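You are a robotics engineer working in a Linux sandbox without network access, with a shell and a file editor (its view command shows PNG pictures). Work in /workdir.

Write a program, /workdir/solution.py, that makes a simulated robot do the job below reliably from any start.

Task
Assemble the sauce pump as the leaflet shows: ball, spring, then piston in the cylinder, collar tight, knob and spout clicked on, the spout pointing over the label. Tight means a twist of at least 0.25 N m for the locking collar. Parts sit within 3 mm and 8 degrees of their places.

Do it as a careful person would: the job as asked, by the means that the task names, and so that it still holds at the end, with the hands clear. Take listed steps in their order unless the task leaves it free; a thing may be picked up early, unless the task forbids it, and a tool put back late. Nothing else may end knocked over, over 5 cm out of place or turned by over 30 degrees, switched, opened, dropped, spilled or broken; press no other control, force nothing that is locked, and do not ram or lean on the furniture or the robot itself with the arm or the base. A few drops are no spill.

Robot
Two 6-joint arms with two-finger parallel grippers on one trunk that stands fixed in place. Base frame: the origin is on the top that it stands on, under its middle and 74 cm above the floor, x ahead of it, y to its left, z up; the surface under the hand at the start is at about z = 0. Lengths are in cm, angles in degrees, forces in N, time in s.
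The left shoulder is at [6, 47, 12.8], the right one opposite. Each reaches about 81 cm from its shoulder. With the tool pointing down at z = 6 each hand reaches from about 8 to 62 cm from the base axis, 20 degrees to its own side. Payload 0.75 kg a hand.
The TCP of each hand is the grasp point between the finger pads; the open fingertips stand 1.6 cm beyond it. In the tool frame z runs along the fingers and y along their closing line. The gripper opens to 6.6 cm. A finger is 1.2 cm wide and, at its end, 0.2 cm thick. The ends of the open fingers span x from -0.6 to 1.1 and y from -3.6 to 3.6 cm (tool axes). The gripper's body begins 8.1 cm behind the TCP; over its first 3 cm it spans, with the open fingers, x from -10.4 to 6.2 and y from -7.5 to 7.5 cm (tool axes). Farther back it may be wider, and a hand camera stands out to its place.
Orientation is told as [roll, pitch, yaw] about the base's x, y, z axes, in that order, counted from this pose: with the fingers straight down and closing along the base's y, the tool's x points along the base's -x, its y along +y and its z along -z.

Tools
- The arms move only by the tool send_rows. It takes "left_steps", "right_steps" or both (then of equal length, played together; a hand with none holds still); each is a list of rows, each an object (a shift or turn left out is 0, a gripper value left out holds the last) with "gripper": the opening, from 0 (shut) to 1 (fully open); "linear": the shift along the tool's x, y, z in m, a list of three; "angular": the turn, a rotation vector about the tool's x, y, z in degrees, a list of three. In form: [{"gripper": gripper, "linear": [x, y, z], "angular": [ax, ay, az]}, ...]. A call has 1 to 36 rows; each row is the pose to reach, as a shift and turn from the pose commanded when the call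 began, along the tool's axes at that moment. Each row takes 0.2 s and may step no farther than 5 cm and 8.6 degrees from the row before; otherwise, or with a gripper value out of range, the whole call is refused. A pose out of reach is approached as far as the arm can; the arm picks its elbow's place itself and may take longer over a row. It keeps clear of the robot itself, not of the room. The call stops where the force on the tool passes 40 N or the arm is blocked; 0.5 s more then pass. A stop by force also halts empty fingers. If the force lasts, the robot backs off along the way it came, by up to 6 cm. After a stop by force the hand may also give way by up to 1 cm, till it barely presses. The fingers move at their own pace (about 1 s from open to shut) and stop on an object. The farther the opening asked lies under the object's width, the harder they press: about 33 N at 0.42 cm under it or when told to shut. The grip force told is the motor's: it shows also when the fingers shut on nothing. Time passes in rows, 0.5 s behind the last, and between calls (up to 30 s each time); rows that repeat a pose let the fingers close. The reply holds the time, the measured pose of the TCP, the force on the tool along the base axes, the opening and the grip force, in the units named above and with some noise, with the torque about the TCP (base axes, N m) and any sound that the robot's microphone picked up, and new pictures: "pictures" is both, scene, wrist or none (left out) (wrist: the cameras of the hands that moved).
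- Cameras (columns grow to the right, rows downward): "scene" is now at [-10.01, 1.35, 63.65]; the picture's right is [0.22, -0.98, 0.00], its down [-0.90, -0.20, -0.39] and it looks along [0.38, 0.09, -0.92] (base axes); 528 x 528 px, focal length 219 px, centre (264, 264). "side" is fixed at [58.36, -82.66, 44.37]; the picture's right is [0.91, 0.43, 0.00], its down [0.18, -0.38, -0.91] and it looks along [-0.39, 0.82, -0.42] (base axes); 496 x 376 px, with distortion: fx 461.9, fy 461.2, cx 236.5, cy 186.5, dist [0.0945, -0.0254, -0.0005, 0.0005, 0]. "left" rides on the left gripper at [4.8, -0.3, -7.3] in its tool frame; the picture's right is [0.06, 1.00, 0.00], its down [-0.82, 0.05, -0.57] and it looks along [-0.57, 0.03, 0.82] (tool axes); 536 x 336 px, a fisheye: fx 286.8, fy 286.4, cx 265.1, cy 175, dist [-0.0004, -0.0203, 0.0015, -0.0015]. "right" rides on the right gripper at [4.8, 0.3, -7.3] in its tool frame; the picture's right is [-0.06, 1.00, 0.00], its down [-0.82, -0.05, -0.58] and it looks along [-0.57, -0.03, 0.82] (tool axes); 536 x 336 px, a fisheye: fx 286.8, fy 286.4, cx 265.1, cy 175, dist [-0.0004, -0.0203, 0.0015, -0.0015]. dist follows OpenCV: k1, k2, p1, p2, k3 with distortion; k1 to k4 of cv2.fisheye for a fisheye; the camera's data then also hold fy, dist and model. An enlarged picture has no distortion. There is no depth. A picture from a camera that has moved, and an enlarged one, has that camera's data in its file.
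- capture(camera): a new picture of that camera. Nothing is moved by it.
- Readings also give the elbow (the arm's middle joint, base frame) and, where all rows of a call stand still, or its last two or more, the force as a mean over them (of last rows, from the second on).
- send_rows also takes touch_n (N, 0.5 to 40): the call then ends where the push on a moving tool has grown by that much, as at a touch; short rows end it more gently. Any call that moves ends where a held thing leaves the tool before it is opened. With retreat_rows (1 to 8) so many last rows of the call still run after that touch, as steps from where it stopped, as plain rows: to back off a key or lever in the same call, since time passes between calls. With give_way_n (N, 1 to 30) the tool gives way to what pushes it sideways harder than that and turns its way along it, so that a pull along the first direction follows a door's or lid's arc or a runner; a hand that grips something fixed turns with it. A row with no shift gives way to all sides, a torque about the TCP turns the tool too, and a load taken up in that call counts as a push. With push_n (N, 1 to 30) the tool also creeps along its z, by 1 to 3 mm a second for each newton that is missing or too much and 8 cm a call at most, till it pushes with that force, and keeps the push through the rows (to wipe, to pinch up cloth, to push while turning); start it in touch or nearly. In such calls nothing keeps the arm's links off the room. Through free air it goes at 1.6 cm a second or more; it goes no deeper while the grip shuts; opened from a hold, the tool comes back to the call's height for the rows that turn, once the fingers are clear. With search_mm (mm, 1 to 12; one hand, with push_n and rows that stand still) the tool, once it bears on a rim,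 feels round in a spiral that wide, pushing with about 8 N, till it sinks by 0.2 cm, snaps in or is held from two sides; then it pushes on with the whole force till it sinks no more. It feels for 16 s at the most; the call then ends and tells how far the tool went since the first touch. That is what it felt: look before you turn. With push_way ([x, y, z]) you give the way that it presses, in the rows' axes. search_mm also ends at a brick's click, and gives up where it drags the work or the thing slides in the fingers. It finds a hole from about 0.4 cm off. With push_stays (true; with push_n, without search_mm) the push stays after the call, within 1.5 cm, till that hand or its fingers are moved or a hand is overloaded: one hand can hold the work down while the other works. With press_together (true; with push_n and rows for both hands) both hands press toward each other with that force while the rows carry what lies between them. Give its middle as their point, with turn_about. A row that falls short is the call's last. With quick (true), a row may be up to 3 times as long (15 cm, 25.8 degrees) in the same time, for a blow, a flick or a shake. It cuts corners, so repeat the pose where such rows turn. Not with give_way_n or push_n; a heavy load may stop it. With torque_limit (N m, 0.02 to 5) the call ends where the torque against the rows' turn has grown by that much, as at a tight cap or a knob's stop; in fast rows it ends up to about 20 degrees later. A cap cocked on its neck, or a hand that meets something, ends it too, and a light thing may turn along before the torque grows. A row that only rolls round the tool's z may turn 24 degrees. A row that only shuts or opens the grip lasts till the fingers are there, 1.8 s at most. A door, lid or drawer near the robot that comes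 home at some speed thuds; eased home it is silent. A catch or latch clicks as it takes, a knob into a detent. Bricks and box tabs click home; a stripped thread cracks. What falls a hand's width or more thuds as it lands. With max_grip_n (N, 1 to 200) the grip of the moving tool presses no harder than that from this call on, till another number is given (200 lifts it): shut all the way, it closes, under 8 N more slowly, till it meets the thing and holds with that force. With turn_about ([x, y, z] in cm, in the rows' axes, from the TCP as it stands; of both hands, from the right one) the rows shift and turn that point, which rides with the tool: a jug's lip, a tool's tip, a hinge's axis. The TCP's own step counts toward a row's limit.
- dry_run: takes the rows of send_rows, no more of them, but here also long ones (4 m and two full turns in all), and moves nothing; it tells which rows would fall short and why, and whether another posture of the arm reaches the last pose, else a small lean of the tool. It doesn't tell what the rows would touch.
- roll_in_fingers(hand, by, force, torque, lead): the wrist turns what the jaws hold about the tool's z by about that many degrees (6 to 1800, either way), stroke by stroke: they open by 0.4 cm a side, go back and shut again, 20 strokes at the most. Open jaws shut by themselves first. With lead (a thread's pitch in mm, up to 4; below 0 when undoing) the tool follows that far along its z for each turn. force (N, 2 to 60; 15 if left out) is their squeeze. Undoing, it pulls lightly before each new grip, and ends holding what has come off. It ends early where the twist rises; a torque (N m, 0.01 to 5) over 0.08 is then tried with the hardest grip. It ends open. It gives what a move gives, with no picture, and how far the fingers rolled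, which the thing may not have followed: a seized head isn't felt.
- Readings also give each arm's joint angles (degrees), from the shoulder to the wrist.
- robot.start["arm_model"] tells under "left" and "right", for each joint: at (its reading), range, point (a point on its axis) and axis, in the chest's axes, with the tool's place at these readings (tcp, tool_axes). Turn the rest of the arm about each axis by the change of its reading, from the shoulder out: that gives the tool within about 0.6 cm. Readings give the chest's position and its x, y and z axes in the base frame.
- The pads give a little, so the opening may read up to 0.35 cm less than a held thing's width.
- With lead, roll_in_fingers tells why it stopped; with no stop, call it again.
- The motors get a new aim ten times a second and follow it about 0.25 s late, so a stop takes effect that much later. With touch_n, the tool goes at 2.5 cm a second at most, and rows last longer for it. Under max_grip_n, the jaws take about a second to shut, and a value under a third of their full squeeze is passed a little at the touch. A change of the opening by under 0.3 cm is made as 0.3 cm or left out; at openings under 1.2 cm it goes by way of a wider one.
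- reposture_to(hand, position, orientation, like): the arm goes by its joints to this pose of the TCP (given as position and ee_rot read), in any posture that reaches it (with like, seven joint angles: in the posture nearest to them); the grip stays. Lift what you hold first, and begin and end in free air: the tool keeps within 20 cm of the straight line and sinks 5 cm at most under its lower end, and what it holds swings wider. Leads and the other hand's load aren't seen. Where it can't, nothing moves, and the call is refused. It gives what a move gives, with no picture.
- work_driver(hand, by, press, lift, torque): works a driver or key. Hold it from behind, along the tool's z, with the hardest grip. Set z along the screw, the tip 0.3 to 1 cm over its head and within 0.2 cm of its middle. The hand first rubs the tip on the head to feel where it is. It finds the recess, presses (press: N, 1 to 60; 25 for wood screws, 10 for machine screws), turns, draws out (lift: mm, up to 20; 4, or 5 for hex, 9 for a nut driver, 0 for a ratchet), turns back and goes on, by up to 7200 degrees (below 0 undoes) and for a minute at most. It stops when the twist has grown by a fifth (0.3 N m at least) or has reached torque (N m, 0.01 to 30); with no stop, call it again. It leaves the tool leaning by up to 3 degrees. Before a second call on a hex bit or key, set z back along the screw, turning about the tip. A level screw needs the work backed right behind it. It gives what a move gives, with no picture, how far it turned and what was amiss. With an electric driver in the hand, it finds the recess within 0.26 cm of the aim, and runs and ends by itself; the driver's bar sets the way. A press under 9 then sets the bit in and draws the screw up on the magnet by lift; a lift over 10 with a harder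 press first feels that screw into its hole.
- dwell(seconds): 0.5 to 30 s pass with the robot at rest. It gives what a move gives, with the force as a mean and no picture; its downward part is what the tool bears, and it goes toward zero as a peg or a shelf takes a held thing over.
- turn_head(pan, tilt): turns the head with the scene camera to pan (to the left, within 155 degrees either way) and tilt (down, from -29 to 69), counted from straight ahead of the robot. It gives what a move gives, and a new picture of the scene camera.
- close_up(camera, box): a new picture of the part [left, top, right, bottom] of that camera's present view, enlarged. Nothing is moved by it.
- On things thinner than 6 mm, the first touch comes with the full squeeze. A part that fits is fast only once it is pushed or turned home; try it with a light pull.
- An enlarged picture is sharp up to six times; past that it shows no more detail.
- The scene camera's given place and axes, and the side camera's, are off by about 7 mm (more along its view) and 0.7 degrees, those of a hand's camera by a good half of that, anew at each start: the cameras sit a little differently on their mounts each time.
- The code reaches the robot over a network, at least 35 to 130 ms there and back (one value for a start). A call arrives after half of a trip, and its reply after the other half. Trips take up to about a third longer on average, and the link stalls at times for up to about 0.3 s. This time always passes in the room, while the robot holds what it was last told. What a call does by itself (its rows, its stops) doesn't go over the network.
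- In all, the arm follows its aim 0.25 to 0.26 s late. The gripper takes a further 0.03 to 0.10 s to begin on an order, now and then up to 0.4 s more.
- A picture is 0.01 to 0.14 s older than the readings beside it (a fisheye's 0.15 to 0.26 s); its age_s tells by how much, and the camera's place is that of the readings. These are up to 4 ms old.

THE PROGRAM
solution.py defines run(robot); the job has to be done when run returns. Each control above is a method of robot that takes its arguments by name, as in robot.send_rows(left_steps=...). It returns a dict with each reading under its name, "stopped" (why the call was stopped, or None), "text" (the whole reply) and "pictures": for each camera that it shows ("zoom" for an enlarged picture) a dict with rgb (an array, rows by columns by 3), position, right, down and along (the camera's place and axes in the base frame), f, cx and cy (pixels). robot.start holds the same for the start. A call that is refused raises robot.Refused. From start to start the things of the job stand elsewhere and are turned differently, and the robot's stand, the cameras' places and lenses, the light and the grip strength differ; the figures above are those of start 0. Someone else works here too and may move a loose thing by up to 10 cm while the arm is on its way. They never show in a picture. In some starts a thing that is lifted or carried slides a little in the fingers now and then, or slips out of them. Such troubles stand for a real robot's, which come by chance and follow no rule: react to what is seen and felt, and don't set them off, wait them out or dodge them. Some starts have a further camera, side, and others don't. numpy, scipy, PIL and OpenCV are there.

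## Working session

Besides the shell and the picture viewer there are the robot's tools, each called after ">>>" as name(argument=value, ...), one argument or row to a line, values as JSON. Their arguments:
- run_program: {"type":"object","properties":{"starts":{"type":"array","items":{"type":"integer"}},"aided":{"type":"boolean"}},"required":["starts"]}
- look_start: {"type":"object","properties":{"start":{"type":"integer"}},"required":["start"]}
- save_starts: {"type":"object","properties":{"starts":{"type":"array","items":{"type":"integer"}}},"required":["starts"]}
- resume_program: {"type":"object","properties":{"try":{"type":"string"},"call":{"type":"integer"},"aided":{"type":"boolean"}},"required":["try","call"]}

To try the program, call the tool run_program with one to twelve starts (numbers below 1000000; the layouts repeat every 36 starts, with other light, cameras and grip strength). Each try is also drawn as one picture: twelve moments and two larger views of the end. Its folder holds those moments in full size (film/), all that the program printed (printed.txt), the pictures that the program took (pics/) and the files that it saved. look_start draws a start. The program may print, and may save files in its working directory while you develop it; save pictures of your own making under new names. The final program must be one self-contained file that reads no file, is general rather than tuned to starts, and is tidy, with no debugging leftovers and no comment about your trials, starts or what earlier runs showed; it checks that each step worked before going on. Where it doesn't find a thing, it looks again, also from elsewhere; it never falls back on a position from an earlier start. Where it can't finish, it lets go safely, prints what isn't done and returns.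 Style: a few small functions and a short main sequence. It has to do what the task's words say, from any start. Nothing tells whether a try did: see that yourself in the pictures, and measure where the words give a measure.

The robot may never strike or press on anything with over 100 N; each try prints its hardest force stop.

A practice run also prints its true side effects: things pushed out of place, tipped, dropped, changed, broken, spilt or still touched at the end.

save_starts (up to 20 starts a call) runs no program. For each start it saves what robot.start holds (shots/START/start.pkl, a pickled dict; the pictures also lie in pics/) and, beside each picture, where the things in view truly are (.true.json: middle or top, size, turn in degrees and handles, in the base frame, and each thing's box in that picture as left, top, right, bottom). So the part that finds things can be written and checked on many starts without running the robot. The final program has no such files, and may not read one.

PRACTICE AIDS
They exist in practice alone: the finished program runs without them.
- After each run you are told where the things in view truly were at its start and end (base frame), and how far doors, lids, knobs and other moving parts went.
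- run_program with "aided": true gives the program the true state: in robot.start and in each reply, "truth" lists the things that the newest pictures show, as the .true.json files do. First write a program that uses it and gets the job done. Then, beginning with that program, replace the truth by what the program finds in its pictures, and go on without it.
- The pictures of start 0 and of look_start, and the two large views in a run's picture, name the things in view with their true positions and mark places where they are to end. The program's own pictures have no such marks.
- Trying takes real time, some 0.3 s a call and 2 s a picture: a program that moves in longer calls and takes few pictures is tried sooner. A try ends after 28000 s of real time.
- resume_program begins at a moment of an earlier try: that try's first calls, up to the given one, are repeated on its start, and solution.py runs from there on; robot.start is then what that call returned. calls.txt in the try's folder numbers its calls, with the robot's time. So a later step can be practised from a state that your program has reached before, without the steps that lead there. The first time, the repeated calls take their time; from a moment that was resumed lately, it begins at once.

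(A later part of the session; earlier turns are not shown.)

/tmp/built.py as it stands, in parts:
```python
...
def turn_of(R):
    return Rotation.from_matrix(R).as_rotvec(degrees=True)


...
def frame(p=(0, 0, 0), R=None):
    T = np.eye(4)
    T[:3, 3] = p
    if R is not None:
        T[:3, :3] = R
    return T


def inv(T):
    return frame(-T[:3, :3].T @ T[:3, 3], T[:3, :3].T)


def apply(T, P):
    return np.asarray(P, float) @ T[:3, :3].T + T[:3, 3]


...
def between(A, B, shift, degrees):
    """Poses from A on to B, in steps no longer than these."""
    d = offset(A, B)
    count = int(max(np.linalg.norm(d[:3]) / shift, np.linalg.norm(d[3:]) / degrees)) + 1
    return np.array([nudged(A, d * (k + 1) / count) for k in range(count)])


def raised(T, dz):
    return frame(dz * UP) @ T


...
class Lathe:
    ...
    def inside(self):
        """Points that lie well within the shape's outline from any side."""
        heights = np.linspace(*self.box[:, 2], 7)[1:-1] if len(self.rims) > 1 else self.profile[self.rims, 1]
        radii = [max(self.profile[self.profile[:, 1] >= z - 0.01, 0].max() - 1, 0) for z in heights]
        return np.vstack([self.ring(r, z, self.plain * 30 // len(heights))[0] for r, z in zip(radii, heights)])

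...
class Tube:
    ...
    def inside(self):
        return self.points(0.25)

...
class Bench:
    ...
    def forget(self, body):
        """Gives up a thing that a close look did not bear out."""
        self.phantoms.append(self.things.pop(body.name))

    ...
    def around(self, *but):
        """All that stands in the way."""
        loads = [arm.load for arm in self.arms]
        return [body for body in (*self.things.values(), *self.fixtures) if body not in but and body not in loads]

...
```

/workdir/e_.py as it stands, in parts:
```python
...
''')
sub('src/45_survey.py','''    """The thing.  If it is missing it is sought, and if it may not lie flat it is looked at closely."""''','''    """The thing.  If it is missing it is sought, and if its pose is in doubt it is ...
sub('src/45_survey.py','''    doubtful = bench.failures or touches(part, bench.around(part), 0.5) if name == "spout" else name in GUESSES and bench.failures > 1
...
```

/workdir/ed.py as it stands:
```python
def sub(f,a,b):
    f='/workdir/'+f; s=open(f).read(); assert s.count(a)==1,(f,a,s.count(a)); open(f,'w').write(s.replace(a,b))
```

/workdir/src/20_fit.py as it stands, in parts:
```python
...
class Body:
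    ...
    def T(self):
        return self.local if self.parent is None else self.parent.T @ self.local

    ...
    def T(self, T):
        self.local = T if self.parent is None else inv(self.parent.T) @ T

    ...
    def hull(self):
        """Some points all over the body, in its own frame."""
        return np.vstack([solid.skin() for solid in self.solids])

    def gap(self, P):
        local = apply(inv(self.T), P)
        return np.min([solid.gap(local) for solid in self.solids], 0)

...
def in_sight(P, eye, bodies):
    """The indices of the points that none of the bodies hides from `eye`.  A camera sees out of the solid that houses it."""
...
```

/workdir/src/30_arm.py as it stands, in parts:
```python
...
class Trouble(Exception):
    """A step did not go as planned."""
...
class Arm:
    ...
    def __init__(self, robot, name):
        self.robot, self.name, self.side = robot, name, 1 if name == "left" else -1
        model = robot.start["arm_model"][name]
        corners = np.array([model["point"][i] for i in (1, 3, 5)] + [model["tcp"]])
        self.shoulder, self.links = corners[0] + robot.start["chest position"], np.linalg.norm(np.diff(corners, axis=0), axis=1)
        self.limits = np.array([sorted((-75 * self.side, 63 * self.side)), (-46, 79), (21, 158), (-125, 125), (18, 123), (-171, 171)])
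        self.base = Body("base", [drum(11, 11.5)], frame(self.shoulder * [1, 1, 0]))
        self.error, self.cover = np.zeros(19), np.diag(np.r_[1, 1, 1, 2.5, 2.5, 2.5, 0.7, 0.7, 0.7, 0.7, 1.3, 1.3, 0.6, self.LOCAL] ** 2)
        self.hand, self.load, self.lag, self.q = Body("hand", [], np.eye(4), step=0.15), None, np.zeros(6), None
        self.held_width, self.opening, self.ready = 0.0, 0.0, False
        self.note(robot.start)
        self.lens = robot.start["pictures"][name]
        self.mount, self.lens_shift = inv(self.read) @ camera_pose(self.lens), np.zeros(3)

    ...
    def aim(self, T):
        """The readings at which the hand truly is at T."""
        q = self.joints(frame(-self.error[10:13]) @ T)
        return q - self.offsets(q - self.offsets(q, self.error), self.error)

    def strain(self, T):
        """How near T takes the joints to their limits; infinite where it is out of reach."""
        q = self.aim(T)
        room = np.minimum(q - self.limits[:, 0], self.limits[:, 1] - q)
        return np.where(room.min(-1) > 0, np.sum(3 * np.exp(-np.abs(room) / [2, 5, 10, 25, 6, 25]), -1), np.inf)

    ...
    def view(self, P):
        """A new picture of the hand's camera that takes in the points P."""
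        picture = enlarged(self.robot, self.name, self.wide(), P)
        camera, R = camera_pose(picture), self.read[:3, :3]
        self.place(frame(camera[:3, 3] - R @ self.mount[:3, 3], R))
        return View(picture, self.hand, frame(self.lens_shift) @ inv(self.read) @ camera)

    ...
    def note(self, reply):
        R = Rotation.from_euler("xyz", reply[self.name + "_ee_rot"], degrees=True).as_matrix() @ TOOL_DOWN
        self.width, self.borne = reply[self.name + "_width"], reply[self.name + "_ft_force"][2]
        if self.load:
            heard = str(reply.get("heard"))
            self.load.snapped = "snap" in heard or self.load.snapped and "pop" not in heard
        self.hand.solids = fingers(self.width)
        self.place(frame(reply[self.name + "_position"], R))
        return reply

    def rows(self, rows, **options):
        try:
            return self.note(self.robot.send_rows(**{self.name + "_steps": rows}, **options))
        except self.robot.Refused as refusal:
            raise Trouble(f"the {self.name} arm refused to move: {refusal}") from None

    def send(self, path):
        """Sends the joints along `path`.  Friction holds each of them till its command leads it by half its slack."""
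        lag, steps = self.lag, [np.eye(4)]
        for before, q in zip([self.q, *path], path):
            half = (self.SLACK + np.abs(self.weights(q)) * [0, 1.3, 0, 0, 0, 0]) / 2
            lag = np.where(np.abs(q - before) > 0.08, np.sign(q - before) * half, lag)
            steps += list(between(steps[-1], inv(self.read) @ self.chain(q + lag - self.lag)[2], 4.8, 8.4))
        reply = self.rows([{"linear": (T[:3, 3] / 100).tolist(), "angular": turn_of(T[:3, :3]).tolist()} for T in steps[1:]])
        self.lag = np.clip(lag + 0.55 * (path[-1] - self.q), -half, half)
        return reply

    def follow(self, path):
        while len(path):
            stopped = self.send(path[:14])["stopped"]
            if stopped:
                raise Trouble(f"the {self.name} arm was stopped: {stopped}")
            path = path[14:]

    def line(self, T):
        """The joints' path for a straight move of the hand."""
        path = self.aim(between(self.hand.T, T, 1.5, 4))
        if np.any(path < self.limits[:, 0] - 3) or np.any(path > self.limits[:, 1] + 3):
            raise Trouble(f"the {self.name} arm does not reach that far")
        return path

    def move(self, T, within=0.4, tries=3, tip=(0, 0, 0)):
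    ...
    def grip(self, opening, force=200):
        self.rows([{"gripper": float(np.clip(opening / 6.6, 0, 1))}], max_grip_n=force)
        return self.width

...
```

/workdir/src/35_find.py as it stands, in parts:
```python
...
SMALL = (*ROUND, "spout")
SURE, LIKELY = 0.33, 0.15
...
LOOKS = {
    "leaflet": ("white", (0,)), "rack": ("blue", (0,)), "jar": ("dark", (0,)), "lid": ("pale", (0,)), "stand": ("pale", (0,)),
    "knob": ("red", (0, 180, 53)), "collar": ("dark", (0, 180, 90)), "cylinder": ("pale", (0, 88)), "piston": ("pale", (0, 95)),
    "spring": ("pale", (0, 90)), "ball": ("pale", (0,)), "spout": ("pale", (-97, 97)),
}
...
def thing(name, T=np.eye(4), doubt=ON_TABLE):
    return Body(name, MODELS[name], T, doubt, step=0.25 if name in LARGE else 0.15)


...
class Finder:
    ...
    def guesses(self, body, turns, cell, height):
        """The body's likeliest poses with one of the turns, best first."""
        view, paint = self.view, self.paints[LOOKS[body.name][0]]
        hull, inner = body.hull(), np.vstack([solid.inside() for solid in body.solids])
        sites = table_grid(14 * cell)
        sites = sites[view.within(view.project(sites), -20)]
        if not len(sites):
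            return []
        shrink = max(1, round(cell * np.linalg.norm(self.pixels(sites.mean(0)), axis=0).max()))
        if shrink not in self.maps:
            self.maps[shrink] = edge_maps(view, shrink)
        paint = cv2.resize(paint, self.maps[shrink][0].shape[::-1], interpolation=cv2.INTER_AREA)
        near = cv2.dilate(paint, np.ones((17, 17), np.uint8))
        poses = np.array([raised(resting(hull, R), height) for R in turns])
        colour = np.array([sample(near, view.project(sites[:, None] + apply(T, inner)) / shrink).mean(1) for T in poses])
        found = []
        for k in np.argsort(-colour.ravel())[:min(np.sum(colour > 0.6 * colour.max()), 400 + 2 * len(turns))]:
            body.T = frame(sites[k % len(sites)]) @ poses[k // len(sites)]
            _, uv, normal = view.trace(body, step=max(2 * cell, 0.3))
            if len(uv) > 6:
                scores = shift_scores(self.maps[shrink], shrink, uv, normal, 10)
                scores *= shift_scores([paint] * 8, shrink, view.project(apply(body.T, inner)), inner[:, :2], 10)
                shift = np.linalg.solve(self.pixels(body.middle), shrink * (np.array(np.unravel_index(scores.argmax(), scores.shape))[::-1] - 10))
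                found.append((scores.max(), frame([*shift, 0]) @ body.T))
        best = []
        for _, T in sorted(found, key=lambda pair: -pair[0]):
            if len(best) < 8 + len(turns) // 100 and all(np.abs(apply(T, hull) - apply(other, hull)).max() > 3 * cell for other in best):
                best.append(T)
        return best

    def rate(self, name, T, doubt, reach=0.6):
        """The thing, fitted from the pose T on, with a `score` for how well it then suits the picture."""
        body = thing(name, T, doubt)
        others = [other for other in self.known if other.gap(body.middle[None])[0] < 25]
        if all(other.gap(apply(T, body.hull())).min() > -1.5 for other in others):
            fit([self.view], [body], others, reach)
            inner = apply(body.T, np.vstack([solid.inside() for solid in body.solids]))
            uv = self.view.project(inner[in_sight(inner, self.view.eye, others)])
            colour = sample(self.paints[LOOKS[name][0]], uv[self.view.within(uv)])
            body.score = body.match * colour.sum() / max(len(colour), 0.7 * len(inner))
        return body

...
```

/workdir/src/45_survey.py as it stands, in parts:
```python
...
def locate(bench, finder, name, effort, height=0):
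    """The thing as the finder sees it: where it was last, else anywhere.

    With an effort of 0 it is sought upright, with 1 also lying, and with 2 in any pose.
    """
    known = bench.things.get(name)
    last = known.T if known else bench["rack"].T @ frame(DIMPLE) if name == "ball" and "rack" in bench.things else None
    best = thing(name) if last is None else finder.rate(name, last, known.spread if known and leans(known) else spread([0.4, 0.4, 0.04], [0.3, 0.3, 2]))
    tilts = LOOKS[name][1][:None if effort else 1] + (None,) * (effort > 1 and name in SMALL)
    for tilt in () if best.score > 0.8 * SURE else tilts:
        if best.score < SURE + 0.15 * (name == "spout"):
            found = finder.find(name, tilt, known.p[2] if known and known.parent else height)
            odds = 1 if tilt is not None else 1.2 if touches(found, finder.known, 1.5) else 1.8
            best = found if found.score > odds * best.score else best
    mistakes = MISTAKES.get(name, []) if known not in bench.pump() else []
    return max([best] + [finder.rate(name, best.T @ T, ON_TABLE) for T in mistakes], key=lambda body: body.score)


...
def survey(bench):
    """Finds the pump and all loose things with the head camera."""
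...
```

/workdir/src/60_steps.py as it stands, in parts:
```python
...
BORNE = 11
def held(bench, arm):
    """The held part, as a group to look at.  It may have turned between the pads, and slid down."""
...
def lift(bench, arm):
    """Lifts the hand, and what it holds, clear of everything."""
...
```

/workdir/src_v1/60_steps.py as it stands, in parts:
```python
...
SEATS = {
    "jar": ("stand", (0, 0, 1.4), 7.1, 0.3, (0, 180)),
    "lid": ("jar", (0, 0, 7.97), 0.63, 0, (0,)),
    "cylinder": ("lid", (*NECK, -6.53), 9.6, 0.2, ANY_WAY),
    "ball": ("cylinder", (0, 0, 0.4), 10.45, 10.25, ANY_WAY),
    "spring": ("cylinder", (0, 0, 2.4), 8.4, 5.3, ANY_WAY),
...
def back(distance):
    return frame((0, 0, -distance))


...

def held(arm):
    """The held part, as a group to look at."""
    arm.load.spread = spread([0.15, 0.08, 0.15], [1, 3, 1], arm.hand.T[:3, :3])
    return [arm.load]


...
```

```bash
cd /workdir && cat src/60_steps.py
```

```text
# ---------------------------------------------------------------- handling things

BORNE = 11


def held(bench, arm):
    """The held part, as a group to look at.  It may have turned between the pads, and slid down."""
    lever = np.eye(6)
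    lever[:3, 3:] = np.radians(np.cross(np.eye(3), arm.load.p - apply(arm.hand.T, (0.2, 0, 1))).T)
    play = spread([0.2, 0.08, 0.2], [1.5, 4, 3], arm.hand.T[:3, :3]) + spread(0.3 * UP, 0)
    arm.load.spread = (0.15 if arm.load.name == "ball" else 1 + bench.failures) * lever @ play @ lever.T
    return [arm.load]


def attach(body, parent):
    T, body.parent = body.T, parent
    body.T = T


def over_seat(bench, part, within):
    return part.name in SEATS and np.hypot(*(part.p - seats(bench, part.name)[0][:3, 3])[:2]) < within


def leave_in_seat(bench, part):
    """Takes it that the part has come to rest in its seat."""
    host, place, *_ = SEATS[part.name]
    attach(part, bench[host])
    part.local, part.spread = frame(place + RESTS_AT.get(part.name, 0) * UP, turn(z=yaw_of(part.local))), None


def close_on(bench, arm, part, grip, force):
    """Brings the fingers round the part, steering by the hand's camera, and shuts them."""
    G, width, arm.opening = grip
    arm.grip(arm.opening)
    bench.travel(arm, part.T @ G @ back(6))
    group = lineage(part) + [body for body in bench.around(part) if body.name == "rack" and body.gap(part.middle[None])[0] < 4]
    if part.parent is None:
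        part.spread = part.spread + spread([0.6, 0.6, 0], 0)
    for distance in (2.8, 1.6):
        if not look(bench, arm, group, margin=distance - 0.7):
            if part.parent is None and part.name != "stand":
                bench.forget(part)
            raise Trouble(f"the {part.name} is not where it was")
        arm.move(part.T @ G @ back(distance), 0.15, 2)
    for distance in (0.8, 0.3, 0, 0):
        T = part.T @ G @ back(distance)
        if arm.borne < BORNE or distance == 0.8:
            arm.move(raised(T, max(-0.06 - arm.room(T[None], [])[0], 0)), 0.08, 1)
    arm.held_width = arm.grip(0, force)
    if abs(arm.held_width - width + 0.1) > min(0.4, 0.55 * width):
        raise Trouble(f"the fingers missed the {part.name}")


def take(bench, arm, part, grip):
    if arm is None:
        raise Trouble(f"no hand gets at the {part.name}")
    bench.tried.append(part.T @ grip[0])
    close_on(bench, arm, part, grip, FORCES.get(part.name, 200))
    attach(part, arm.hand)
    part.local[1, 3] -= apply(part.local, grip[0][:3, 3])[1]
    arm.load, arm.ready = part, False


def let_go(arm):
    """Opens the fingers and draws them back."""
    was = arm.width
    if arm.grip(max(arm.opening, was)) < min(arm.opening - 0.3, was + 0.8):
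        arm.grip(was)
        arm.move(raised(arm.hand.T, 1.5), tries=1)
        arm.grip(arm.opening)
    if arm.load and arm.load.parent is arm.hand:
        attach(arm.load, None)
        arm.load.spread = ON_TABLE
    arm.load = None
    arm.move(next((T for d in (5, 3, 1.5) if np.isfinite(arm.strain(T := arm.hand.T @ back(d)))), arm.hand.T), tries=1)


def lift(bench, arm):
    """Lifts the hand, and what it holds, clear of everything."""
    poses = np.array([raised(arm.hand.T, dz) for dz in range(3, 16)])
    poses = poses[np.isfinite(arm.strain(poses))]
    if len(poses):
        room = np.minimum(arm.room(poses, bench.around(), loaded=True), 2.5)
        arm.move(poses[np.argmax(room - 0.05 * poses[:, 2, 3])], tries=1)


def lower(arm, T, guided=0.0):
    """Lowers the hand to T, or till something bears it, and returns how far it stays above.

    Within the height `guided` above T the hand is not steered sideways any more.
    """
    lost, left = 0.0, arm.hand.p[2] - T[2, 3]
    while left > 0.12 and lost < 1.25:
        step = np.clip(left, 0.2, 0.35)
        arm.follow(arm.line(raised(T, left - step) if left > guided else raised(arm.hand.T, -step)))
        was, left = left, arm.hand.p[2] - T[2, 3]
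        lost = max(0.85 * lost + step - (was - left), 0) if arm.borne < BORNE else np.inf
    return left


def set_down(bench, arm, T):
    """Puts the held part on the table, in the pose T."""
    part = arm.load
    bench.travel(arm, raised(T @ inv(part.local), 3))
    look(bench, arm, held(bench, arm))
    arm.move(raised(T @ inv(part.local), 1.2), 0.3)
    lower(arm, raised(T @ inv(part.local), -1.2))
    arm.press(1, 3)
    let_go(arm)
    part.T = frame(part.p * [1, 1, 0] + T[2, 3] * UP, T[:3, :3])


def put_away(bench, arm):
    """Puts the held part down at a free place: in a pose in which it rests, or else as it hangs from the hand."""
    part = arm.load
    hanging = [(T[:3, :3], 60.0) for T in postures(range(0, 360, 45), (-30, 0, 30)) @ part.local]
    poses, dues = free_places(bench, part, rests(part.name, ANY_WAY if part.name in ROUND else (0,)) + hanging)
    set_down(bench, arm, poses[placings(bench, arm, part, (inv(part.local)[None], arm.width, arm.opening), poses, 2, dues)[1][0]])


def hand_over(bench, giver, G):
    """Passes the held part to the other hand, which takes it by the grip G."""
    part, taker = giver.load, bench.partner(giver)
    bench.travel(giver, plan_meeting(bench, giver, G))
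    if not look(bench, giver, held(bench, giver)):
        raise Trouble(f"the {part.name} is not to be seen in the fingers")
    giver.hand.spread = giver.doubt() + spread(0.3, 0.5)
    take(bench, taker, part, (G, *GRIPS[part.name][0][1:]))
    let_go(giver)
    bench.park(giver)
    return taker


def pick(bench, part, choice):
    """Picks the part up as chosen; sets it down again or passes it on if that is its route.  Returns the arm that then has it."""
    _, arm, grip, route, sequel = choice
    take(bench, arm, part, grip)
    lift(bench, arm)
    if route == "table":
        return set_down(bench, arm, sequel)
    return hand_over(bench, arm, sequel) if route == "hand" else arm


def fetch(bench, name):
    """Gets the part into a hand that can bring it to its seat, and returns that arm."""
    arm = next((arm for arm in bench.arms if arm.load), None)
    for _ in range(4):
        if arm is None:
            part = examine(bench, name)
            arm = pick(bench, part, plan(bench, part))
    if arm is None:
        raise Trouble(f"no grip suits the {name}")
    arm.ready = True
    return arm


def recover(bench):
    """After a failed step: frees the hands, but for a part that is ready for its seat, and looks over the table anew."""
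    for arm in sorted(bench.arms, key=lambda arm: bool(arm.load)):
        part = arm.load
        if part and part.name in SEATS and part.parent is arm.hand:
            lost = arm.grip(0, FORCES.get(part.name, 200)) < 0.5 * arm.held_width
            if part.snapped or lost and arm.ready and over_seat(bench, part, 2):
                leave_in_seat(bench, part)
            elif lost:
                attach(bench.things.pop(part.name), None)
        if not (part and part.name in SEATS and part.parent is arm.hand):
            let_go(arm)
        lift(bench, arm)
    survey(bench)
    for arm in bench.arms:
        if arm.load and not arm.ready:
            put_away(bench, arm)
            survey(bench)


# ---------------------------------------------------------------- the steps of the job

# part: how far it may lie off its seat sideways, upward and by tilt, and how much play it has there sideways, by tilt and by turn
FITS = {
    "jar": ((0.6, 0.8, 2.5), (0.05, 0.1, 0.5)), "lid": ((0.55, 0.55, 2.2), (0.15, 0.1, 1.5)), "cylinder": ((0.4, 0.4, 5), (0.06, 0.3, 0.1)),
    "piston": ((0.4, 0.6, 8), (0.05, 1.5, 0.1)), "collar": ((0.5, 0.45, 6), (0.1, 0.5, 0.1)), "knob": ((0.5, 0.45, 8), (0.05, 1, 0.1)),
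    "spout": ((0.4, 0.45, 8), (0.05, 1, 2)),
}


def lean_in(bench, arm, rim):
    """Dips one corner of the held jar under the pose `rim`, slides it into the stand's corner and levels the jar."""
    paths, tip = [], arm.load.local[:3, 3]
    for way in itertools.product((1, -1), (1, -1), (0,)):
        corner = frame(np.multiply(way, [*CORE, 0]) + way)
        tipped = corner @ frame(R=turn(*np.cross(UP, 12 * unit(np.divide(way, [*CORE, 1]))))) @ inv(corner)
        steps = ((-0.5, 1, tipped), (-0.5, -0.9, tipped), (0.25, -0.9, tipped), (0.35, -0.9, np.eye(4)), (0, -1.5, np.eye(4)))
        paths.append(np.array([rim @ frame(np.multiply(shift, way) + height * UP) @ lean @ inv(arm.load.local) for shift, height, lean in steps]))
    above, dipped, *onward = min(paths, key=lambda path: np.max(arm.strain(path) + crowding(arm.room(path, bench.around()), -0.3)))
    arm.move(above, 0.12, 3, tip)
    lower(arm, dipped)
    for T in onward:
        arm.move(T, 0.12, 1, tip)


def rub_in(arm, T):
    """Lowers the held lid toward T and circles with it on the jar's rim, so that it drops in."""
    pressed = raised(T, max(lower(arm, T) - 0.7, 0))
    arm.follow(arm.aim(np.array([frame(0.35 * turn(z=a)[:, 0]) @ pressed for a in range(0, 361, 30)] + [pressed])))


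def sink(arm, T, guided):
    """Lowers the held part to T.  Where it catches on a rim, it feels round for its hole."""
    name = arm.load.name
    for searches in range(0 if name in ("jar", "lid", "ball") else 3, -1, -1):
        if arm.load.snapped or lower(arm, T, guided) < (1.3 if name in LARGE else 0.4 if name in CLICKED else 0.8):
            return
        if searches:
            arm.press(3, 3, search_mm=4)
    raise Trouble(f"the {name} does not go in")


def insert(bench, arm, again=True):
    """Brings the held part into its seat, as far as the height at which it is let go.  If it has turned in the fingers, it plans again."""
    part, gripped = arm.load, arm.load.local
    host, _, entry, low, _ = SEATS[part.name]
    guide = bench["piston" if part.name == "collar" else host]
    cost, (k,) = placings(bench, arm, part, (inv(part.local)[None], arm.width, arm.width), raised(seats(bench, part.name), low), entry - low)
    if not np.isfinite(cost[0]):
        arm.ready = False
        raise Trouble(f"the {part.name} sits badly in the fingers")

    def goal(height):
        seat = seats(bench, part.name)[k]
        if part.name == "collar":
            seat[:2, 3] = apply(guide.T, 7.8 * UP)[:2]
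        return raised(seat, height) @ inv(part.local)

    ring = apply(goal(entry) @ part.local, (hull := part.hull())[hull[:, 2] < hull[:, 2].min() + 1])
    bench.travel(arm, lookout(bench, arm, goal(entry + 2.5), lineage(guide)[:2], ring))
    if not look(bench, arm, lineage(guide), held(bench, arm), with_head=True):
        arm.ready = bench.failures % 3 < 2
        bench.tried.append(arm.hand.T)
        raise Trouble(f"the {part.name} or the {guide.name} is not to be seen")
    if again and angle(gripped[:3, 2], part.local[:3, 2]) > 9:
        return insert(bench, arm, False)
    arm.move(raised(goal(entry + 2.5), max(arm.hand.p[2] - goal(entry + 2.5)[2, 3], 0) / 2), 0.3)
    arm.move(goal(entry + 2.0), 0.2)
    lower(arm, goal(entry + 1.0))
    look(bench, arm, held(bench, arm) + lineage(guide), with_head=True)
    while arm.room(goal(low)[None], bench.around())[0] < 0 and low < entry - 0.3:
        low += 0.1
    if part.name == "jar":
        lean_in(bench, arm, goal(entry) @ part.local)
    else:
        arm.move(goal(entry + 0.6), 0.08, 3, part.local[:3, 3])
    if part.name == "lid":
        rub_in(arm, goal(low))
    sink(arm, goal(low), entry - low - 0.5)
    if part.name == "spout" and not part.snapped:
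        if not look(bench, arm, held(bench, arm) + lineage(guide), with_head=True) or not over_seat(bench, part, 0.35):
            raise Trouble("the spout has missed its port")
        arm.move(goal(part.p[2] - seats(bench, "spout")[0][2, 3]), 0.8, 2, part.local[:3, 3])


def set_straight(bench, part, ways):
    """Takes hold of a part that stands askew or loose in its seat, and sets it right without drawing it out.  Returns the arm."""
    _, arm, grip, *_ = best_grip(bench, part, to_seat(bench, part, ways))
    part.spread = spread(0.15, 4)
    take(bench, arm, part, grip)
    seat, local = min(seats(bench, part.name), key=lambda T: np.linalg.norm(offset(T, part.T)[3:])), part.local
    height = max(part.p[2] - seat[2, 3], 0)
    leave_in_seat(bench, part)
    arm.move(raised(seat, height) @ inv(local), 0.1, 3, local[:3, 3])
    sink(arm, raised(seat, SEATS[part.name][3]) @ inv(local), 2)
    part.T = seat
    return arm


def click(arm):
    """Pushes the held part home, harder and harder till it is heard to snap."""
    for force in (4, 10, 16, 20, 24, 28):
        if not arm.load.snapped:
            arm.press(force)
    arm.press(1)


def inspect(bench, part, height):
    """Whether the part sits in its seat at that height; None if it is not to be seen there."""
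    (sideways, upward, tilt), (play, wobble, twist) = FITS[part.name]
    place, verdict = np.add(SEATS[part.name][1], height * UP), None
    for sides, doubt in ((slanted(35, 45), 1), (slanted(15, 55, azimuths=range(15, 360, 60)), 6)):
        part.spread = doubt * spread([0.2, 0.2, 0.4], [3, 3, 3 if part.name in ROUND else 5])
        arm = approach(bench, bench.arms, part.middle, sides, 24)
        if arm and look(bench, arm, lineage(part), margin=1.5):
            miss, slant, yaw, verdict = part.local[:3, 3] - place, angle(part.local[:3, 2], UP), yaw_of(part.local), False
            askew = part.name == "spout" and abs(offset(seats(bench, "spout")[0], part.T)[5]) > 4.5
            if np.hypot(*miss[:2]) < sideways and abs(miss[2]) < upward and slant < tilt and not askew:
                part.local, part.spread = frame(place + miss * [0.7, 0.7, 0], turn(z=yaw)), spread([play, play, 0.02], [wobble, wobble, twist])
                return True
    part.spread = spread(0.3, 3)
    return verdict


def look_into(bench, part):
    """Whether the ball or spring is in the cylinder; None if not.

    The bore's bottom is black, but for the ball in the middle and the spring round it.  Its wall is even, unless something lies across.
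    """
    cylinder = bench["cylinder"]
    rings = [MODELS["cylinder"][0].ring(r, z, 36)[0] for r, z in ((0.3, 1.9) if part.name == "ball" else (0.95, 2.4), (1.11, 8.5))]
    arm = approach(bench, bench.arms, apply(cylinder.T, 10.8 * UP), UP[None], 14)
    for _ in range(4 * bool(arm)):
        view = look(bench, arm, lineage(cylinder), margin=0.3)
        if view and np.hypot(*apply(inv(cylinder.T), view.eye)[:2]) < 0.6:
            bottom, wall = (view.colours(view.project(apply(cylinder.T, P))).mean(1) for P in rings)
            if np.median(bottom) > 0.7 * np.median(wall) and np.abs(np.diff(wall)).mean() < 0.11 * np.median(wall):
                return True
        arm.move(frame((apply(cylinder.T, 24.8 * UP) - arm.wide().eye) * [1, 1, 0]) @ arm.hand.T, 0.1, 2)
    return None


def is_home(bench, part):
    """Whether the part is in its place; None if it is not to be seen there."""
    verdict = inspect(bench, part, RESTS_AT.get(part.name, 0)) if part.name in FITS else look_into(bench, part)
    if part.name in CLICKED and not part.snapped:
        verdict = verdict and bench.failures > 2
    bench.fitted += [part.name] * bool(verdict)
    return verdict


def put_in(bench, name):
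    """Takes one part to its seat, and checks that it is there.  A part that was left there before is looked at first."""
    part = bench.things.get(name)
    if part in bench.pump():
        verdict = is_home(bench, part)
        if verdict:
            return
        if verdict is None:
            del bench.things[name]
    if name in CLICKED and part in bench.pump() and over_seat(bench, part, 0.8) and angle(part.T[:3, 2], UP) < 15:
        if name == "spout" and part.snapped:
            let_go(set_straight(bench, part, [SPOUT_LEVER]))
        arm = set_straight(bench, part, GRIPS[name])
    else:
        arm = fetch(bench, name)
        insert(bench, arm)
    leave_in_seat(bench, arm.load)
    if name in CLICKED:
        click(arm)
    let_go(arm)
    if not is_home(bench, bench[name]):
        raise Trouble(f"the {name} does not sit right")


def stroke_room(bench, arm, collar):
    """The cost of turning the collar with this arm, the hand's pose where a stroke begins, and how far it may go."""
    T, angles = frame(apply(collar.T, 2.0 * UP), TOOL_DOWN), np.arange(-100, 101, 10)
    poses = T @ about(2, angles - arm.aim(T)[5])
    free = np.isfinite(arm.strain(poses @ back(6))) & (arm.room(poses, bench.around(collar), 6.2) > 0.5)
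    first, count = max(((k, np.argmin(np.r_[free[k:], False])) for k in range(len(angles))), key=lambda run: run[1])
    return arm.strain(poses[12]) + 300 / max(10 * count - 30, 1e-3), poses[first], min(10 * count - 10, 175)


def twist(arm):
    """Turns on in small steps till the collar resists enough, and returns the greatest twist that it bore."""
    twists = [0.0]
    while len(twists) < 20 and twists[-1] < 0.5 and arm.width > arm.held_width - 0.3:
        twists.append(arm.roll(1.9, 2)[arm.name + "_ft_torque"][2])
    return max(twists)


def tighten(bench):
    """Runs the collar down with a light grip, which slips before anything comes to harm, and then draws it tight."""
    collar = bench["collar"]
    (cost, T, stroke), arm = min([(stroke_room(bench, arm, collar), arm) for arm in bench.arms], key=lambda pair: pair[0][0])
    if cost > 100:
        raise Trouble("there is no room to turn the collar")
    close_on(bench, arm, collar, (inv(collar.T) @ T, 5.0, 6.6), 15)
    home, seated, tight = arm.q, False, False
    for _ in range(int(2600 / stroke)):
        tight = seated and twist(arm) > 0.42
        if tight:
            break
        arm.press(1, 3)
        seated = not seated and bool(arm.roll(stroke, 10, torque_limit=0.3)["stopped"])
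        arm.grip(6.6)
        arm.roll(home[5] - arm.q[5], 20)
        arm.move(arm.true(home), 0.1, 2)
        arm.held_width = arm.grip(0, 200 if seated else 15)
    let_go(arm)
    collar.local = frame(SEATS["collar"][1])
    if not tight or not inspect(bench, collar, 0):
        raise Trouble("the collar is not tight")


def drag_grips(stand, shift):
    """Pinches of the stand's wall on the line through its middle: the one for pulling and the one for pushing it."""
    way = stand.T[:3, :3].T @ shift
    way = way[:2] / np.max(np.abs(way[:2]) / np.add(CORE, 1.9))
    point = np.where(np.abs(way) > np.add(CORE, 1.89), way, np.clip(way, 0.4 - np.array(CORE), np.array(CORE) - 0.4))
    return [wall_grips(*sign * point, 7.5, 0.8) for sign in (1, -1)]


def bring_near(bench):
    """Slides the stand to where the arms reach it well, unless it stands there already."""
    for _ in range(5):
        stand, (shift, blockers) = bench["stand"], plan_shift(bench)
        lane = Body("lane", [Block(np.vstack([stand.corners(), stand.corners() + shift]))], np.eye(4))
        if blockers:
            pick(bench, blockers[0], best_grip(bench, blockers[0], to_table(bench, blockers[0], avoid=[lane])))
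            continue
        if not shift.any():
            return
        goal = (frame(shift) @ stand.T)[None]
        _, arm, grip, *_ = best_grip(bench, stand, [(arm, way, due + placings(bench, arm, stand, way, goal, 2)[0], "slide", way[0])
                                                    for arm in bench.arms for way, due in zip(drag_grips(stand, shift), (0, 4))])
        if arm is None:
            return
        take(bench, arm, stand, grip)
        arm.move(frame(shift) @ arm.hand.T, 1, 2)
        let_go(arm)
        stand.T, stand.spread = frame(stand.p * [1, 1, 0], turn(z=yaw_of(stand.T))), spread([1, 1, 0.04], [0.2, 0.2, 6])
        found = approach(bench, [arm], stand.middle, slanted(0, 20), 28) and look(bench, arm, [stand], margin=4)
        stand.spread = ON_TABLE
        if not found:
            raise Trouble("the stand is not where it was slid to")


def get_ready(bench):
    survey(bench)
    examine(bench, "stand")
    for arm in bench.arms:
        look_at_fingers(arm)
        get_bearings(bench, arm)
    find_label(bench)


def persist(bench, step, *args):
    """Does one step, and tries again where it goes wrong.  Returns whether it is done."""
    bench.tried, bench.phantoms = [], []
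    for bench.failures in range(8):
        try:
            if bench.failures:
                recover(bench)
            step(bench, *args)
            return True
        except (Trouble, ValueError, LookupError) as trouble:
            print(f"Trouble: {trouble}.")
    return False


def give_up(bench):
    """Puts down what the hands hold, and takes them out of the way."""
    for arm in bench.arms:
        arm.ready = False
    persist(bench, recover)


def run(robot):
    bench = Bench(robot)
    steps = [("finding the things", get_ready), ("bringing the stand within reach", bring_near)]
    for name in SEATS:
        steps += [(f"fitting the {name}", put_in, name)] + [("tightening the collar", tighten)] * (name == "collar")
    while steps and persist(bench, *steps[0][1:]):
        steps.pop(0)
    if steps:
        give_up(bench)
    persist(bench, Bench.rest)
    print("Not done: " + ", ".join(step[0] for step in steps) + "." if steps else "The pump is assembled.")
```

```bash
cd /workdir && cp -r src keep/src_062 && cat ed.py && cat > /tmp/e1.py <<'EOF'
from ed import sub
# arm
sub('src/30_arm.py', '''        self.held_width, self.opening, self.ready = 0.0, 0.0, False
''', '''        self.held_width, self.opening, self.ready, self.mishaps = 0.0, 0.0, False, 0
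''')
sub('src/30_arm.py', '''    def strain(self, T):
''', '''    def reaches(self, T):
        """Whether the hand can be at T, if need be a little beyond the limits that plans keep to."""
        return np.all(np.abs(self.aim(T) - self.limits.mean(1)) < np.ptp(self.limits, axis=1) / 2 + 3, -1)

    def strain(self, T):
''')
sub('src/30_arm.py', '''        path = self.aim(between(self.hand.T, T, 1.5, 4))
        if np.any(path < self.limits[:, 0] - 3) or np.any(path > self.limits[:, 1] + 3):
            raise Trouble(f"the {self.name} arm does not reach that far")
        return path
''', '''        poses = between(self.hand.T, T, 1.5, 4)
        if not self.reaches(poses).all():
            raise Trouble(f"the {self.name} arm does not reach that far")
        return self.aim(poses)
''')
sub('src/30_arm.py', '''        self.width, self.borne = reply[self.name + "_width"], reply[self.name + "_ft_force"][2]
''', '''        self.width, self.borne, self.stopped = reply[self.name + "_width"], reply[self.name + "_ft_force"][2], reply.get("stopped")
''')
sub('src/30_arm.py', '''            stopped = self.send(path[:14])["stopped"]
            if stopped:
                raise Trouble(f"the {self.name} arm was stopped: {stopped}")
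''', '''            self.send(path[:14])
            if self.stopped:
                raise Trouble(f"the {self.name} arm was stopped: {self.stopped}")
''')
sub('src/30_arm.py', '''        reply = self.rows([{"linear": (T[:3, 3] / 100).tolist(), "angular": turn_of(T[:3, :3]).tolist()} for T in steps[1:]])
        self.lag = np.clip(lag + 0.55 * (path[-1] - self.q), -half, half)
        return reply
''', '''        self.rows([{"linear": (T[:3, 3] / 100).tolist(), "angular": turn_of(T[:3, :3]).tolist()} for T in steps[1:]])
        self.lag = np.clip(lag + 0.55 * (path[-1] - self.q), -half, half)
''')
# steps
sub('src/60_steps.py', '''else 1 + bench.failures) * lever''', '''else 1 + 1.5 * arm.mishaps) * lever''')
sub('src/60_steps.py', '''def held(bench, arm):''', '''def held(arm):''')
import re
s = open('src/60_steps.py').read().replace('held(bench, arm)', 'held(arm)').replace('held(bench, giver)', 'held(giver)')
open('src/60_steps.py', 'w').write(s)
sub('src/60_steps.py', '''def close_on(bench, arm, part, grip, force):''', '''def mistrust(bench, part, why):
    """Ends the step.  If the part is a loose one, it will be sought anew."""
    if part.parent is None and part.name in SEATS:
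        bench.forget(part)
    raise Trouble(why)


def close_on(bench, arm, part, grip, force):''')
sub('src/60_steps.py', '''            if part.parent is None and part.name != "stand":
                bench.forget(part)
            raise Trouble(f"the {part.name} is not where it was")
''', '''            mistrust(bench, part, f"the {part.name} is not where it was")
''')
sub('src/60_steps.py', '''    arm.held_width = arm.grip(0, force)
    if abs(arm.held_width - width + 0.1) > min(0.4, 0.55 * width):
''', '''    if arm.borne > 1.5 * BORNE:
        arm.follow(arm.line(raised(arm.hand.T, 0.15)))
    arm.held_width = arm.grip(0, force)
    if arm.stopped or abs(arm.held_width - width + 0.1) > min(0.4, 0.55 * width):
''')
sub('src/60_steps.py', '''        raise Trouble(f"no hand gets at the {part.name}")
''', '''        mistrust(bench, part, f"no hand gets at the {part.name}")
''')
sub('src/60_steps.py', '''    arm.load, arm.ready = part, False
''', '''    arm.load, arm.ready, arm.mishaps = part, False, 0
''')
sub('src/60_steps.py', '''if np.isfinite(arm.strain(T := arm.hand.T @ back(d)))), arm.hand.T), tries=1)''', '''if arm.reaches(T := arm.hand.T @ back(d))), arm.hand.T), tries=1)''')
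sub('src/60_steps.py', '''    poses = poses[np.isfinite(arm.strain(poses))]
    if len(poses):
        room = np.minimum(arm.room(poses, bench.around(), loaded=True), 2.5)
''', '''    poses = poses[np.logical_and.accumulate(arm.reaches(poses))]
    if len(poses):
        room = np.minimum(arm.room(poses, bench.around(), loaded=True), 2.5)
''')
sub('src/60_steps.py', '''        lift(bench, arm)
    survey(bench)
    for arm in bench.arms:
        if arm.load and not arm.ready:
''', '''        arm.mishaps += 1
        lift(bench, arm)
    survey(bench)
    for arm in bench.arms:
        if arm.load and (not arm.ready or arm.mishaps > 2):
''')
sub('src/60_steps.py', '''        arm.ready = bench.failures % 3 < 2
''', '')
# survey
sub('src/45_survey.py', '''    tilts = LOOKS[name][1][:None if effort else 1] + (None,) * (effort > 1 and name in SMALL)
    for tilt in () if best.score > 0.8 * SURE else tilts:
''', '''    hidden = last is not None and (known or not bench.failures) and finder.share_seen(thing(name, last)) < 0.4
    tilts = LOOKS[name][1][:None if effort else 1] + (None,) * (effort > 1 and name in SMALL)
    for tilt in () if hidden and name in SMALL or best.score > 0.8 * SURE else tilts:
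''')
sub('src/35_find.py', '''    def rate(self, name, T, doubt, reach=0.6):''', '''    def share_seen(self, body):
        """How much of the body the known things leave in sight."""
        P = apply(body.T, body.core())
        return len(in_sight(P, self.view.eye, self.known)) / len(P)

    def rate(self, name, T, doubt, reach=0.6):''')
sub('src/35_find.py', '''            inner = apply(body.T, np.vstack([solid.inside() for solid in body.solids]))
''', '''            inner = apply(body.T, body.core())
''')
sub('src/35_find.py', '''        hull, inner = body.hull(), np.vstack([solid.inside() for solid in body.solids])
''', '''        hull, inner = body.hull(), body.core()
''')
sub('src/20_fit.py', '''    def gap(self, P):
        local = apply(inv(self.T), P)''', '''    def core(self):
        """Some points well within the body's outline, in its own frame."""
        return np.vstack([solid.inside() for solid in self.solids])

    def gap(self, P):
        local = apply(inv(self.T), P)''')
EOF
python3 /tmp/e1.py && grep -n "held(" exp/dbg.py exp/drop.py; cat exp/dbg.py | head -120
```

```text
def sub(f,a,b):
    f='/workdir/'+f; s=open(f).read(); assert s.count(a)==1,(f,a,s.count(a)); open(f,'w').write(s.replace(a,b))

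import pickle, time, os, sys, traceback
np.set_printoptions(precision=2,suppress=True,linewidth=200)
TN={'sauce pump stand':'stand','sauce jar':'jar','pump lid':'lid','pump cylinder':'cylinder','valve ball':'ball','pump spring':'spring','pump piston':'piston','locking collar':'collar','plunger knob':'knob','pump spout':'spout','leaflet':'leaflet'}
LOG=open('log.txt','w'); _print=print
def log(*a): _print(*a,file=LOG,flush=True)
def print(*a): _print(*a); log(*a)
class Spy:
    def __init__(s,robot): s.r=robot; s.start=robot.start; s.Refused=robot.Refused; s.truth={}; s.n=0; s.pics=0; s.eat(robot.start); s.last=robot.start
    def eat(s,r):
        for t in r.get('truth') or []:
            if t['name'] in TN: s.truth[TN[t['name']]]=t
    def __getattr__(s,k):
        f=getattr(s.r,k)
        def g(**kw):
            r=f(**kw); s.n+=1; s.pics+=len(r.get('pictures') or {})
            if r.get('pictures'): s.eat(r)
            if 'clock' in r: s.last=r
            odd={a:b for a,b in r.items() if not(a.startswith(('left','right','chest','head')) or a in('text','clock','truth','pictures','arm_model','taken') or 'times;' in a or a.startswith(('stops so','stopped in'))) and b is not None}
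            if odd: log('   !',s.n,k,str(odd).replace('; the commanded pose is now the measured one',''))
            return r
        return g
HALF=dict(leaflet=13.2,stand=4.25,jar=4.3,lid=1.55,cylinder=5.4,ball=0.8,spring=2.4,piston=3.9,collar=1.4,knob=1.35)
def centre(b): return apply(b.T,(0,-2.9,3.25) if b.name=='spout' else (0,0,HALF.get(b.name,0)))
LOOKED=[]
_look=look; _fit=fit; LAST={}
def fit(views,bodies,others=(),reach=0.6,moved=0):
    r=_fit(views,bodies,others,reach,moved)
    LAST['fit']=(views,bodies,[v.trace(b,[*bodies,*others])[1] for v in views[:1] for b in bodies] if views[0].rgb.shape[1]<1200 else []); return r
def look(bench,arm,*groups,**kw):
    h0=arm.hand.T.copy(); t0=time.process_time(); bodies=[b for g in groups for b in g]
    pre=strip(bench,False); pre['hands']={a.name:(a.hand.T.copy(),a.width,a.hand.spread) for a in bench.arms}; LAST.clear(); hs=arm.doubt()
    r=_look(bench,arm,*groups,**kw); k=len(LOOKED); LOOKED.append(1)
    if not LAST: log(' look',k,'nothing in view'); return r
    v=LAST['fit'][0][0]; pic=dict(v.picture); pic['rgb']=cv2.imencode('.jpg',v.rgb,[1,97])[1]
    pickle.dump(dict(pre=pre,arm=arm.name,pic=pic,local=v.local,doubt=hs,groups=[[b.name for b in g] for g in groups],truth=dict(bench.robot.truth),ok=bool(r),kw=kw),open(f'look{k:03d}.pkl','wb'))
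    views,bs,U=LAST['fit']; im=views[0].rgb.copy()
    for j,uv in enumerate(U):
        for u in uv: cv2.circle(im,tuple(np.rint(u*16).astype(int).tolist()),8,[(255,0,255),(255,255,0),(0,255,255),(255,128,0)][j%4],-1,cv2.LINE_AA,4)
    cv2.imwrite(f'look{k:03d}.jpg',im[...,::-1],[1,85])
    if len(views)>1:
        v=views[1]; im=v.rgb.copy(); pic=dict(v.picture); pic['rgb']=cv2.imencode('.jpg',v.rgb,[1,97])[1]; pickle.dump(dict(pic=pic,head=bench.head.T,q=arm.q),open(f'head{k:03d}.pkl','wb'))
        for j,b in enumerate(bs):
            for u in v.trace(b,[*bs,*bench.near(arm,bs),arm.bulk()])[1]: cv2.circle(im,tuple(np.rint(u*16).astype(int).tolist()),8,[(255,0,255),(255,255,0),(0,255,255),(255,128,0)][j%4],-1,cv2.LINE_AA,4)
        cv2.imwrite(f'head{k:03d}.jpg',im[...,::-1],[1,85])
    tr=bench.robot.truth
    log(f' look{k} #{bench.robot.n} {sys._getframe(1).f_code.co_name} {arm.name[0]} {"ok" if r else "FAIL"} hand{offset(h0,arm.hand.T)}',' '.join(f'{b.name}:{b.match:.2f}/{b.seen}'+(f'{centre(b)-tr[b.name]["centre"]}t{angle(b.T[:3,2],UP):.0f}/{tr[b.name]["tilt"]}' if b.name in tr else '') for b in bodies if b.seen))
    return r
def strip(bench,full=True):
    nm=lambda b: None if b is None else next((a.name for a in bench.arms if a.hand is b),b.name)
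    d=dict(things={n:(b.local,b.spread,nm(b.parent),b.step) for n,b in bench.things.items()})
    if full: d.update(arms=[{k:(nm(v) if k=='load' else v) for k,v in a.__dict__.items() if k not in('robot','hand','reply','q','read','base','limits')} for a in bench.arms],start=START.get('s'),fitted=list(bench.fitted),head=bench.head and bench.head.T,scene=bench.scene and bench.scene.picture)
    return d
START={}
def restore(robot,path):
    d=pickle.load(open(path,'rb')); now=robot.start; robot.start=d['start']; START['s']=d['start']; bench=_Bench(robot)
    for n,(T,sp,par,step) in d['things'].items(): bench.things[n]=Body(n,MODELS[n],T,sp,step=step)
    look_up={**bench.things,**{a.name:a.hand for a in bench.arms},None:None}
    for n,(T,sp,par,step) in d['things'].items(): bench[n].parent=look_up[par]
    for a,s in zip(bench.arms,d['arms']): a.__dict__.update({k:v for k,v in s.items() if k!='limits'}); a.load=look_up[s['load']]; a.q=None; a.note(now)
    bench.fitted=d.get('fitted') or ['stand']+[n for n in SEATS if n in bench.things and bench[n].parent]
    if d['head'] is not None: bench.head=Body('head',[],d['head']); bench.scene=View(d.get('scene') or robot.capture(camera='scene')['pictures']['scene'],bench.head,np.eye(4))
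    return bench
_Bench=Bench
_send=Arm.send; _rows=Arm.rows
def rows(self,rows,**o):
    p0=self.hand.T.copy(); LAST['rows']=rows; r=_rows(self,rows,**o)
    if 'push_n' in o or 'torque_limit' in o or sys._getframe(1).f_code.co_name in('roll','grip'):
        log(f'    #{self.robot.n} {self.name[0]} {sys._getframe(1).f_code.co_name} {dict((k,v) for k,v in o.items() if k!="push_way")} moved{offset(p0,self.hand.T)} z{self.hand.p[2]:.2f} F{r[self.name+"_ft_force"]} Mz{r[self.name+"_ft_torque"][2]} w{self.width}')
    return r
Arm.rows=rows
JOINTS=[]
def torques(arm):
    r=arm.robot.last; F=np.array(r[arm.name+'_ft_force']); M=np.array(r[arm.name+'_ft_torque']); e,w,t=arm.chain(arm.q); ax=e[:3,1]; w4=w@about(2,arm.q[3])
    return np.array([(np.cross((t[:3,3]-p)/100,F)+M)@a for p,a in ((arm.shoulder,UP),(arm.shoulder,ax),(e[:3,3],ax),(w[:3,3],w[:3,2]),(w[:3,3],w4[:3,1]),(t[:3,3],t[:3,2]))])
def send(self,path,**o):
    T=self.true(path[-1]); q0=self.q; read=self.read; r=_send(self,path,**o)
    JOINTS.append(dict(n=self.robot.n,arm=self.name,q0=q0,path=np.array(path),q=self.q,cmd=np.array([self.joints(read@frame(np.array(x['linear'])*100,turn(*x['angular']))) for x in LAST['rows']]),clock=r['clock'],load=self.load and self.load.name,who=sys._getframe(2).f_code.co_name))
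    log(f'    #{self.robot.n} {self.name[0]} {sys._getframe(3).f_code.co_name}.{sys._getframe(2).f_code.co_name} rows{len(path)} miss{offset(T,self.hand.T)} p{self.hand.p} F{r[self.name+"_ft_force"]} w{self.width}')
    return r
Arm.send=send
_persist=persist; _plan=plan; _survey=survey; _pick=pick; _inspect=inspect; _shift=plan_shift; _run=run
def rel(bench,n):
    tr=bench.robot.truth
    return f'{n}{tr[n]["centre"]}y{tr[n]["yaw"]}t{tr[n]["tilt"]}' if n in tr else ''
DONE=[]
def persist(bench,step,*args):
    tag='_'.join([step.__name__,*args])
    if RESUME and tag in SKIP: return True
    def wrapped(b,*a):
        try: step(b,*a)
        except Exception: log(traceback.format_exc(limit=-3)); raise
    r=_persist(bench,wrapped,*args); DONE.append(tag); d=strip(bench); d['done']=list(SKIP)+DONE
    pickle.dump(d,open(f'ck_{tag}.pkl','wb')); pickle.dump(JOINTS,open('joints.pkl','wb'))
    log('==',tag,r,'call',bench.robot.n,'pics',bench.robot.pics,'clock',bench.robot.last['clock'],'cpu',round(time.process_time()),*[rel(bench,n) for n in args])
    return r
def pick(bench,part,choice):
    c,arm,g,route,seq=choice
    if arm: log('  pick',part.name,arm.name,route,f'cost {c:.1f} w{g[1]} lean {angle((part.T@g[0])[:3,2],-UP):.0f}',arm.aim(part.T@g[0]).round())
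    return _pick(bench,part,choice)
def survey(bench):
    _survey(bench); tr=bench.robot.truth
    log('  survey #',bench.robot.n,' '.join(f'{n}:{b.score:.2f}'+(f'{(centre(b)-tr[n]["centre"]).round(1)}' if n in tr else '') for n,b in bench.things.items() if not b.parent))
def inspect(bench,part,height):
    r='?'
    try: r=_inspect(bench,part,height)
    finally: log('  inspect',part.name,r,part.local[:3,3]-SEATS[part.name][1],round(yaw_of(part.local),1),rel(bench,part.name))
    return r
_into=look_into
def look_into(bench,part):
    r=_into(bench,part); v=LAST['fit'][0][0]; c=bench['cylinder']
    log('  look_into',part.name,r,apply(inv(c.T),v.eye),[round(float(np.median(v.colours(v.project(apply(c.T,MODELS["cylinder"][0].ring(a,z,36)[0]))).mean(1)))) for a,z in((0.3,1.9),(0.95,2.4),(1.11,8.5))]); return r
def plan_shift(bench):
    r=_shift(bench); log('  shift',r[0],[b.name for b in r[1]],bench['stand'].p); return r
RESUME=None; SKIP=[]
def run(robot):
    global Bench
    robot=Spy(robot); START['s']=robot.start
    if RESUME:
        SKIP.extend(pickle.load(open(RESUME,'rb'))['done']); Bench=type('B',(),{'__new__':lambda c,r: restore(r,RESUME),'rest':_Bench.rest})
```

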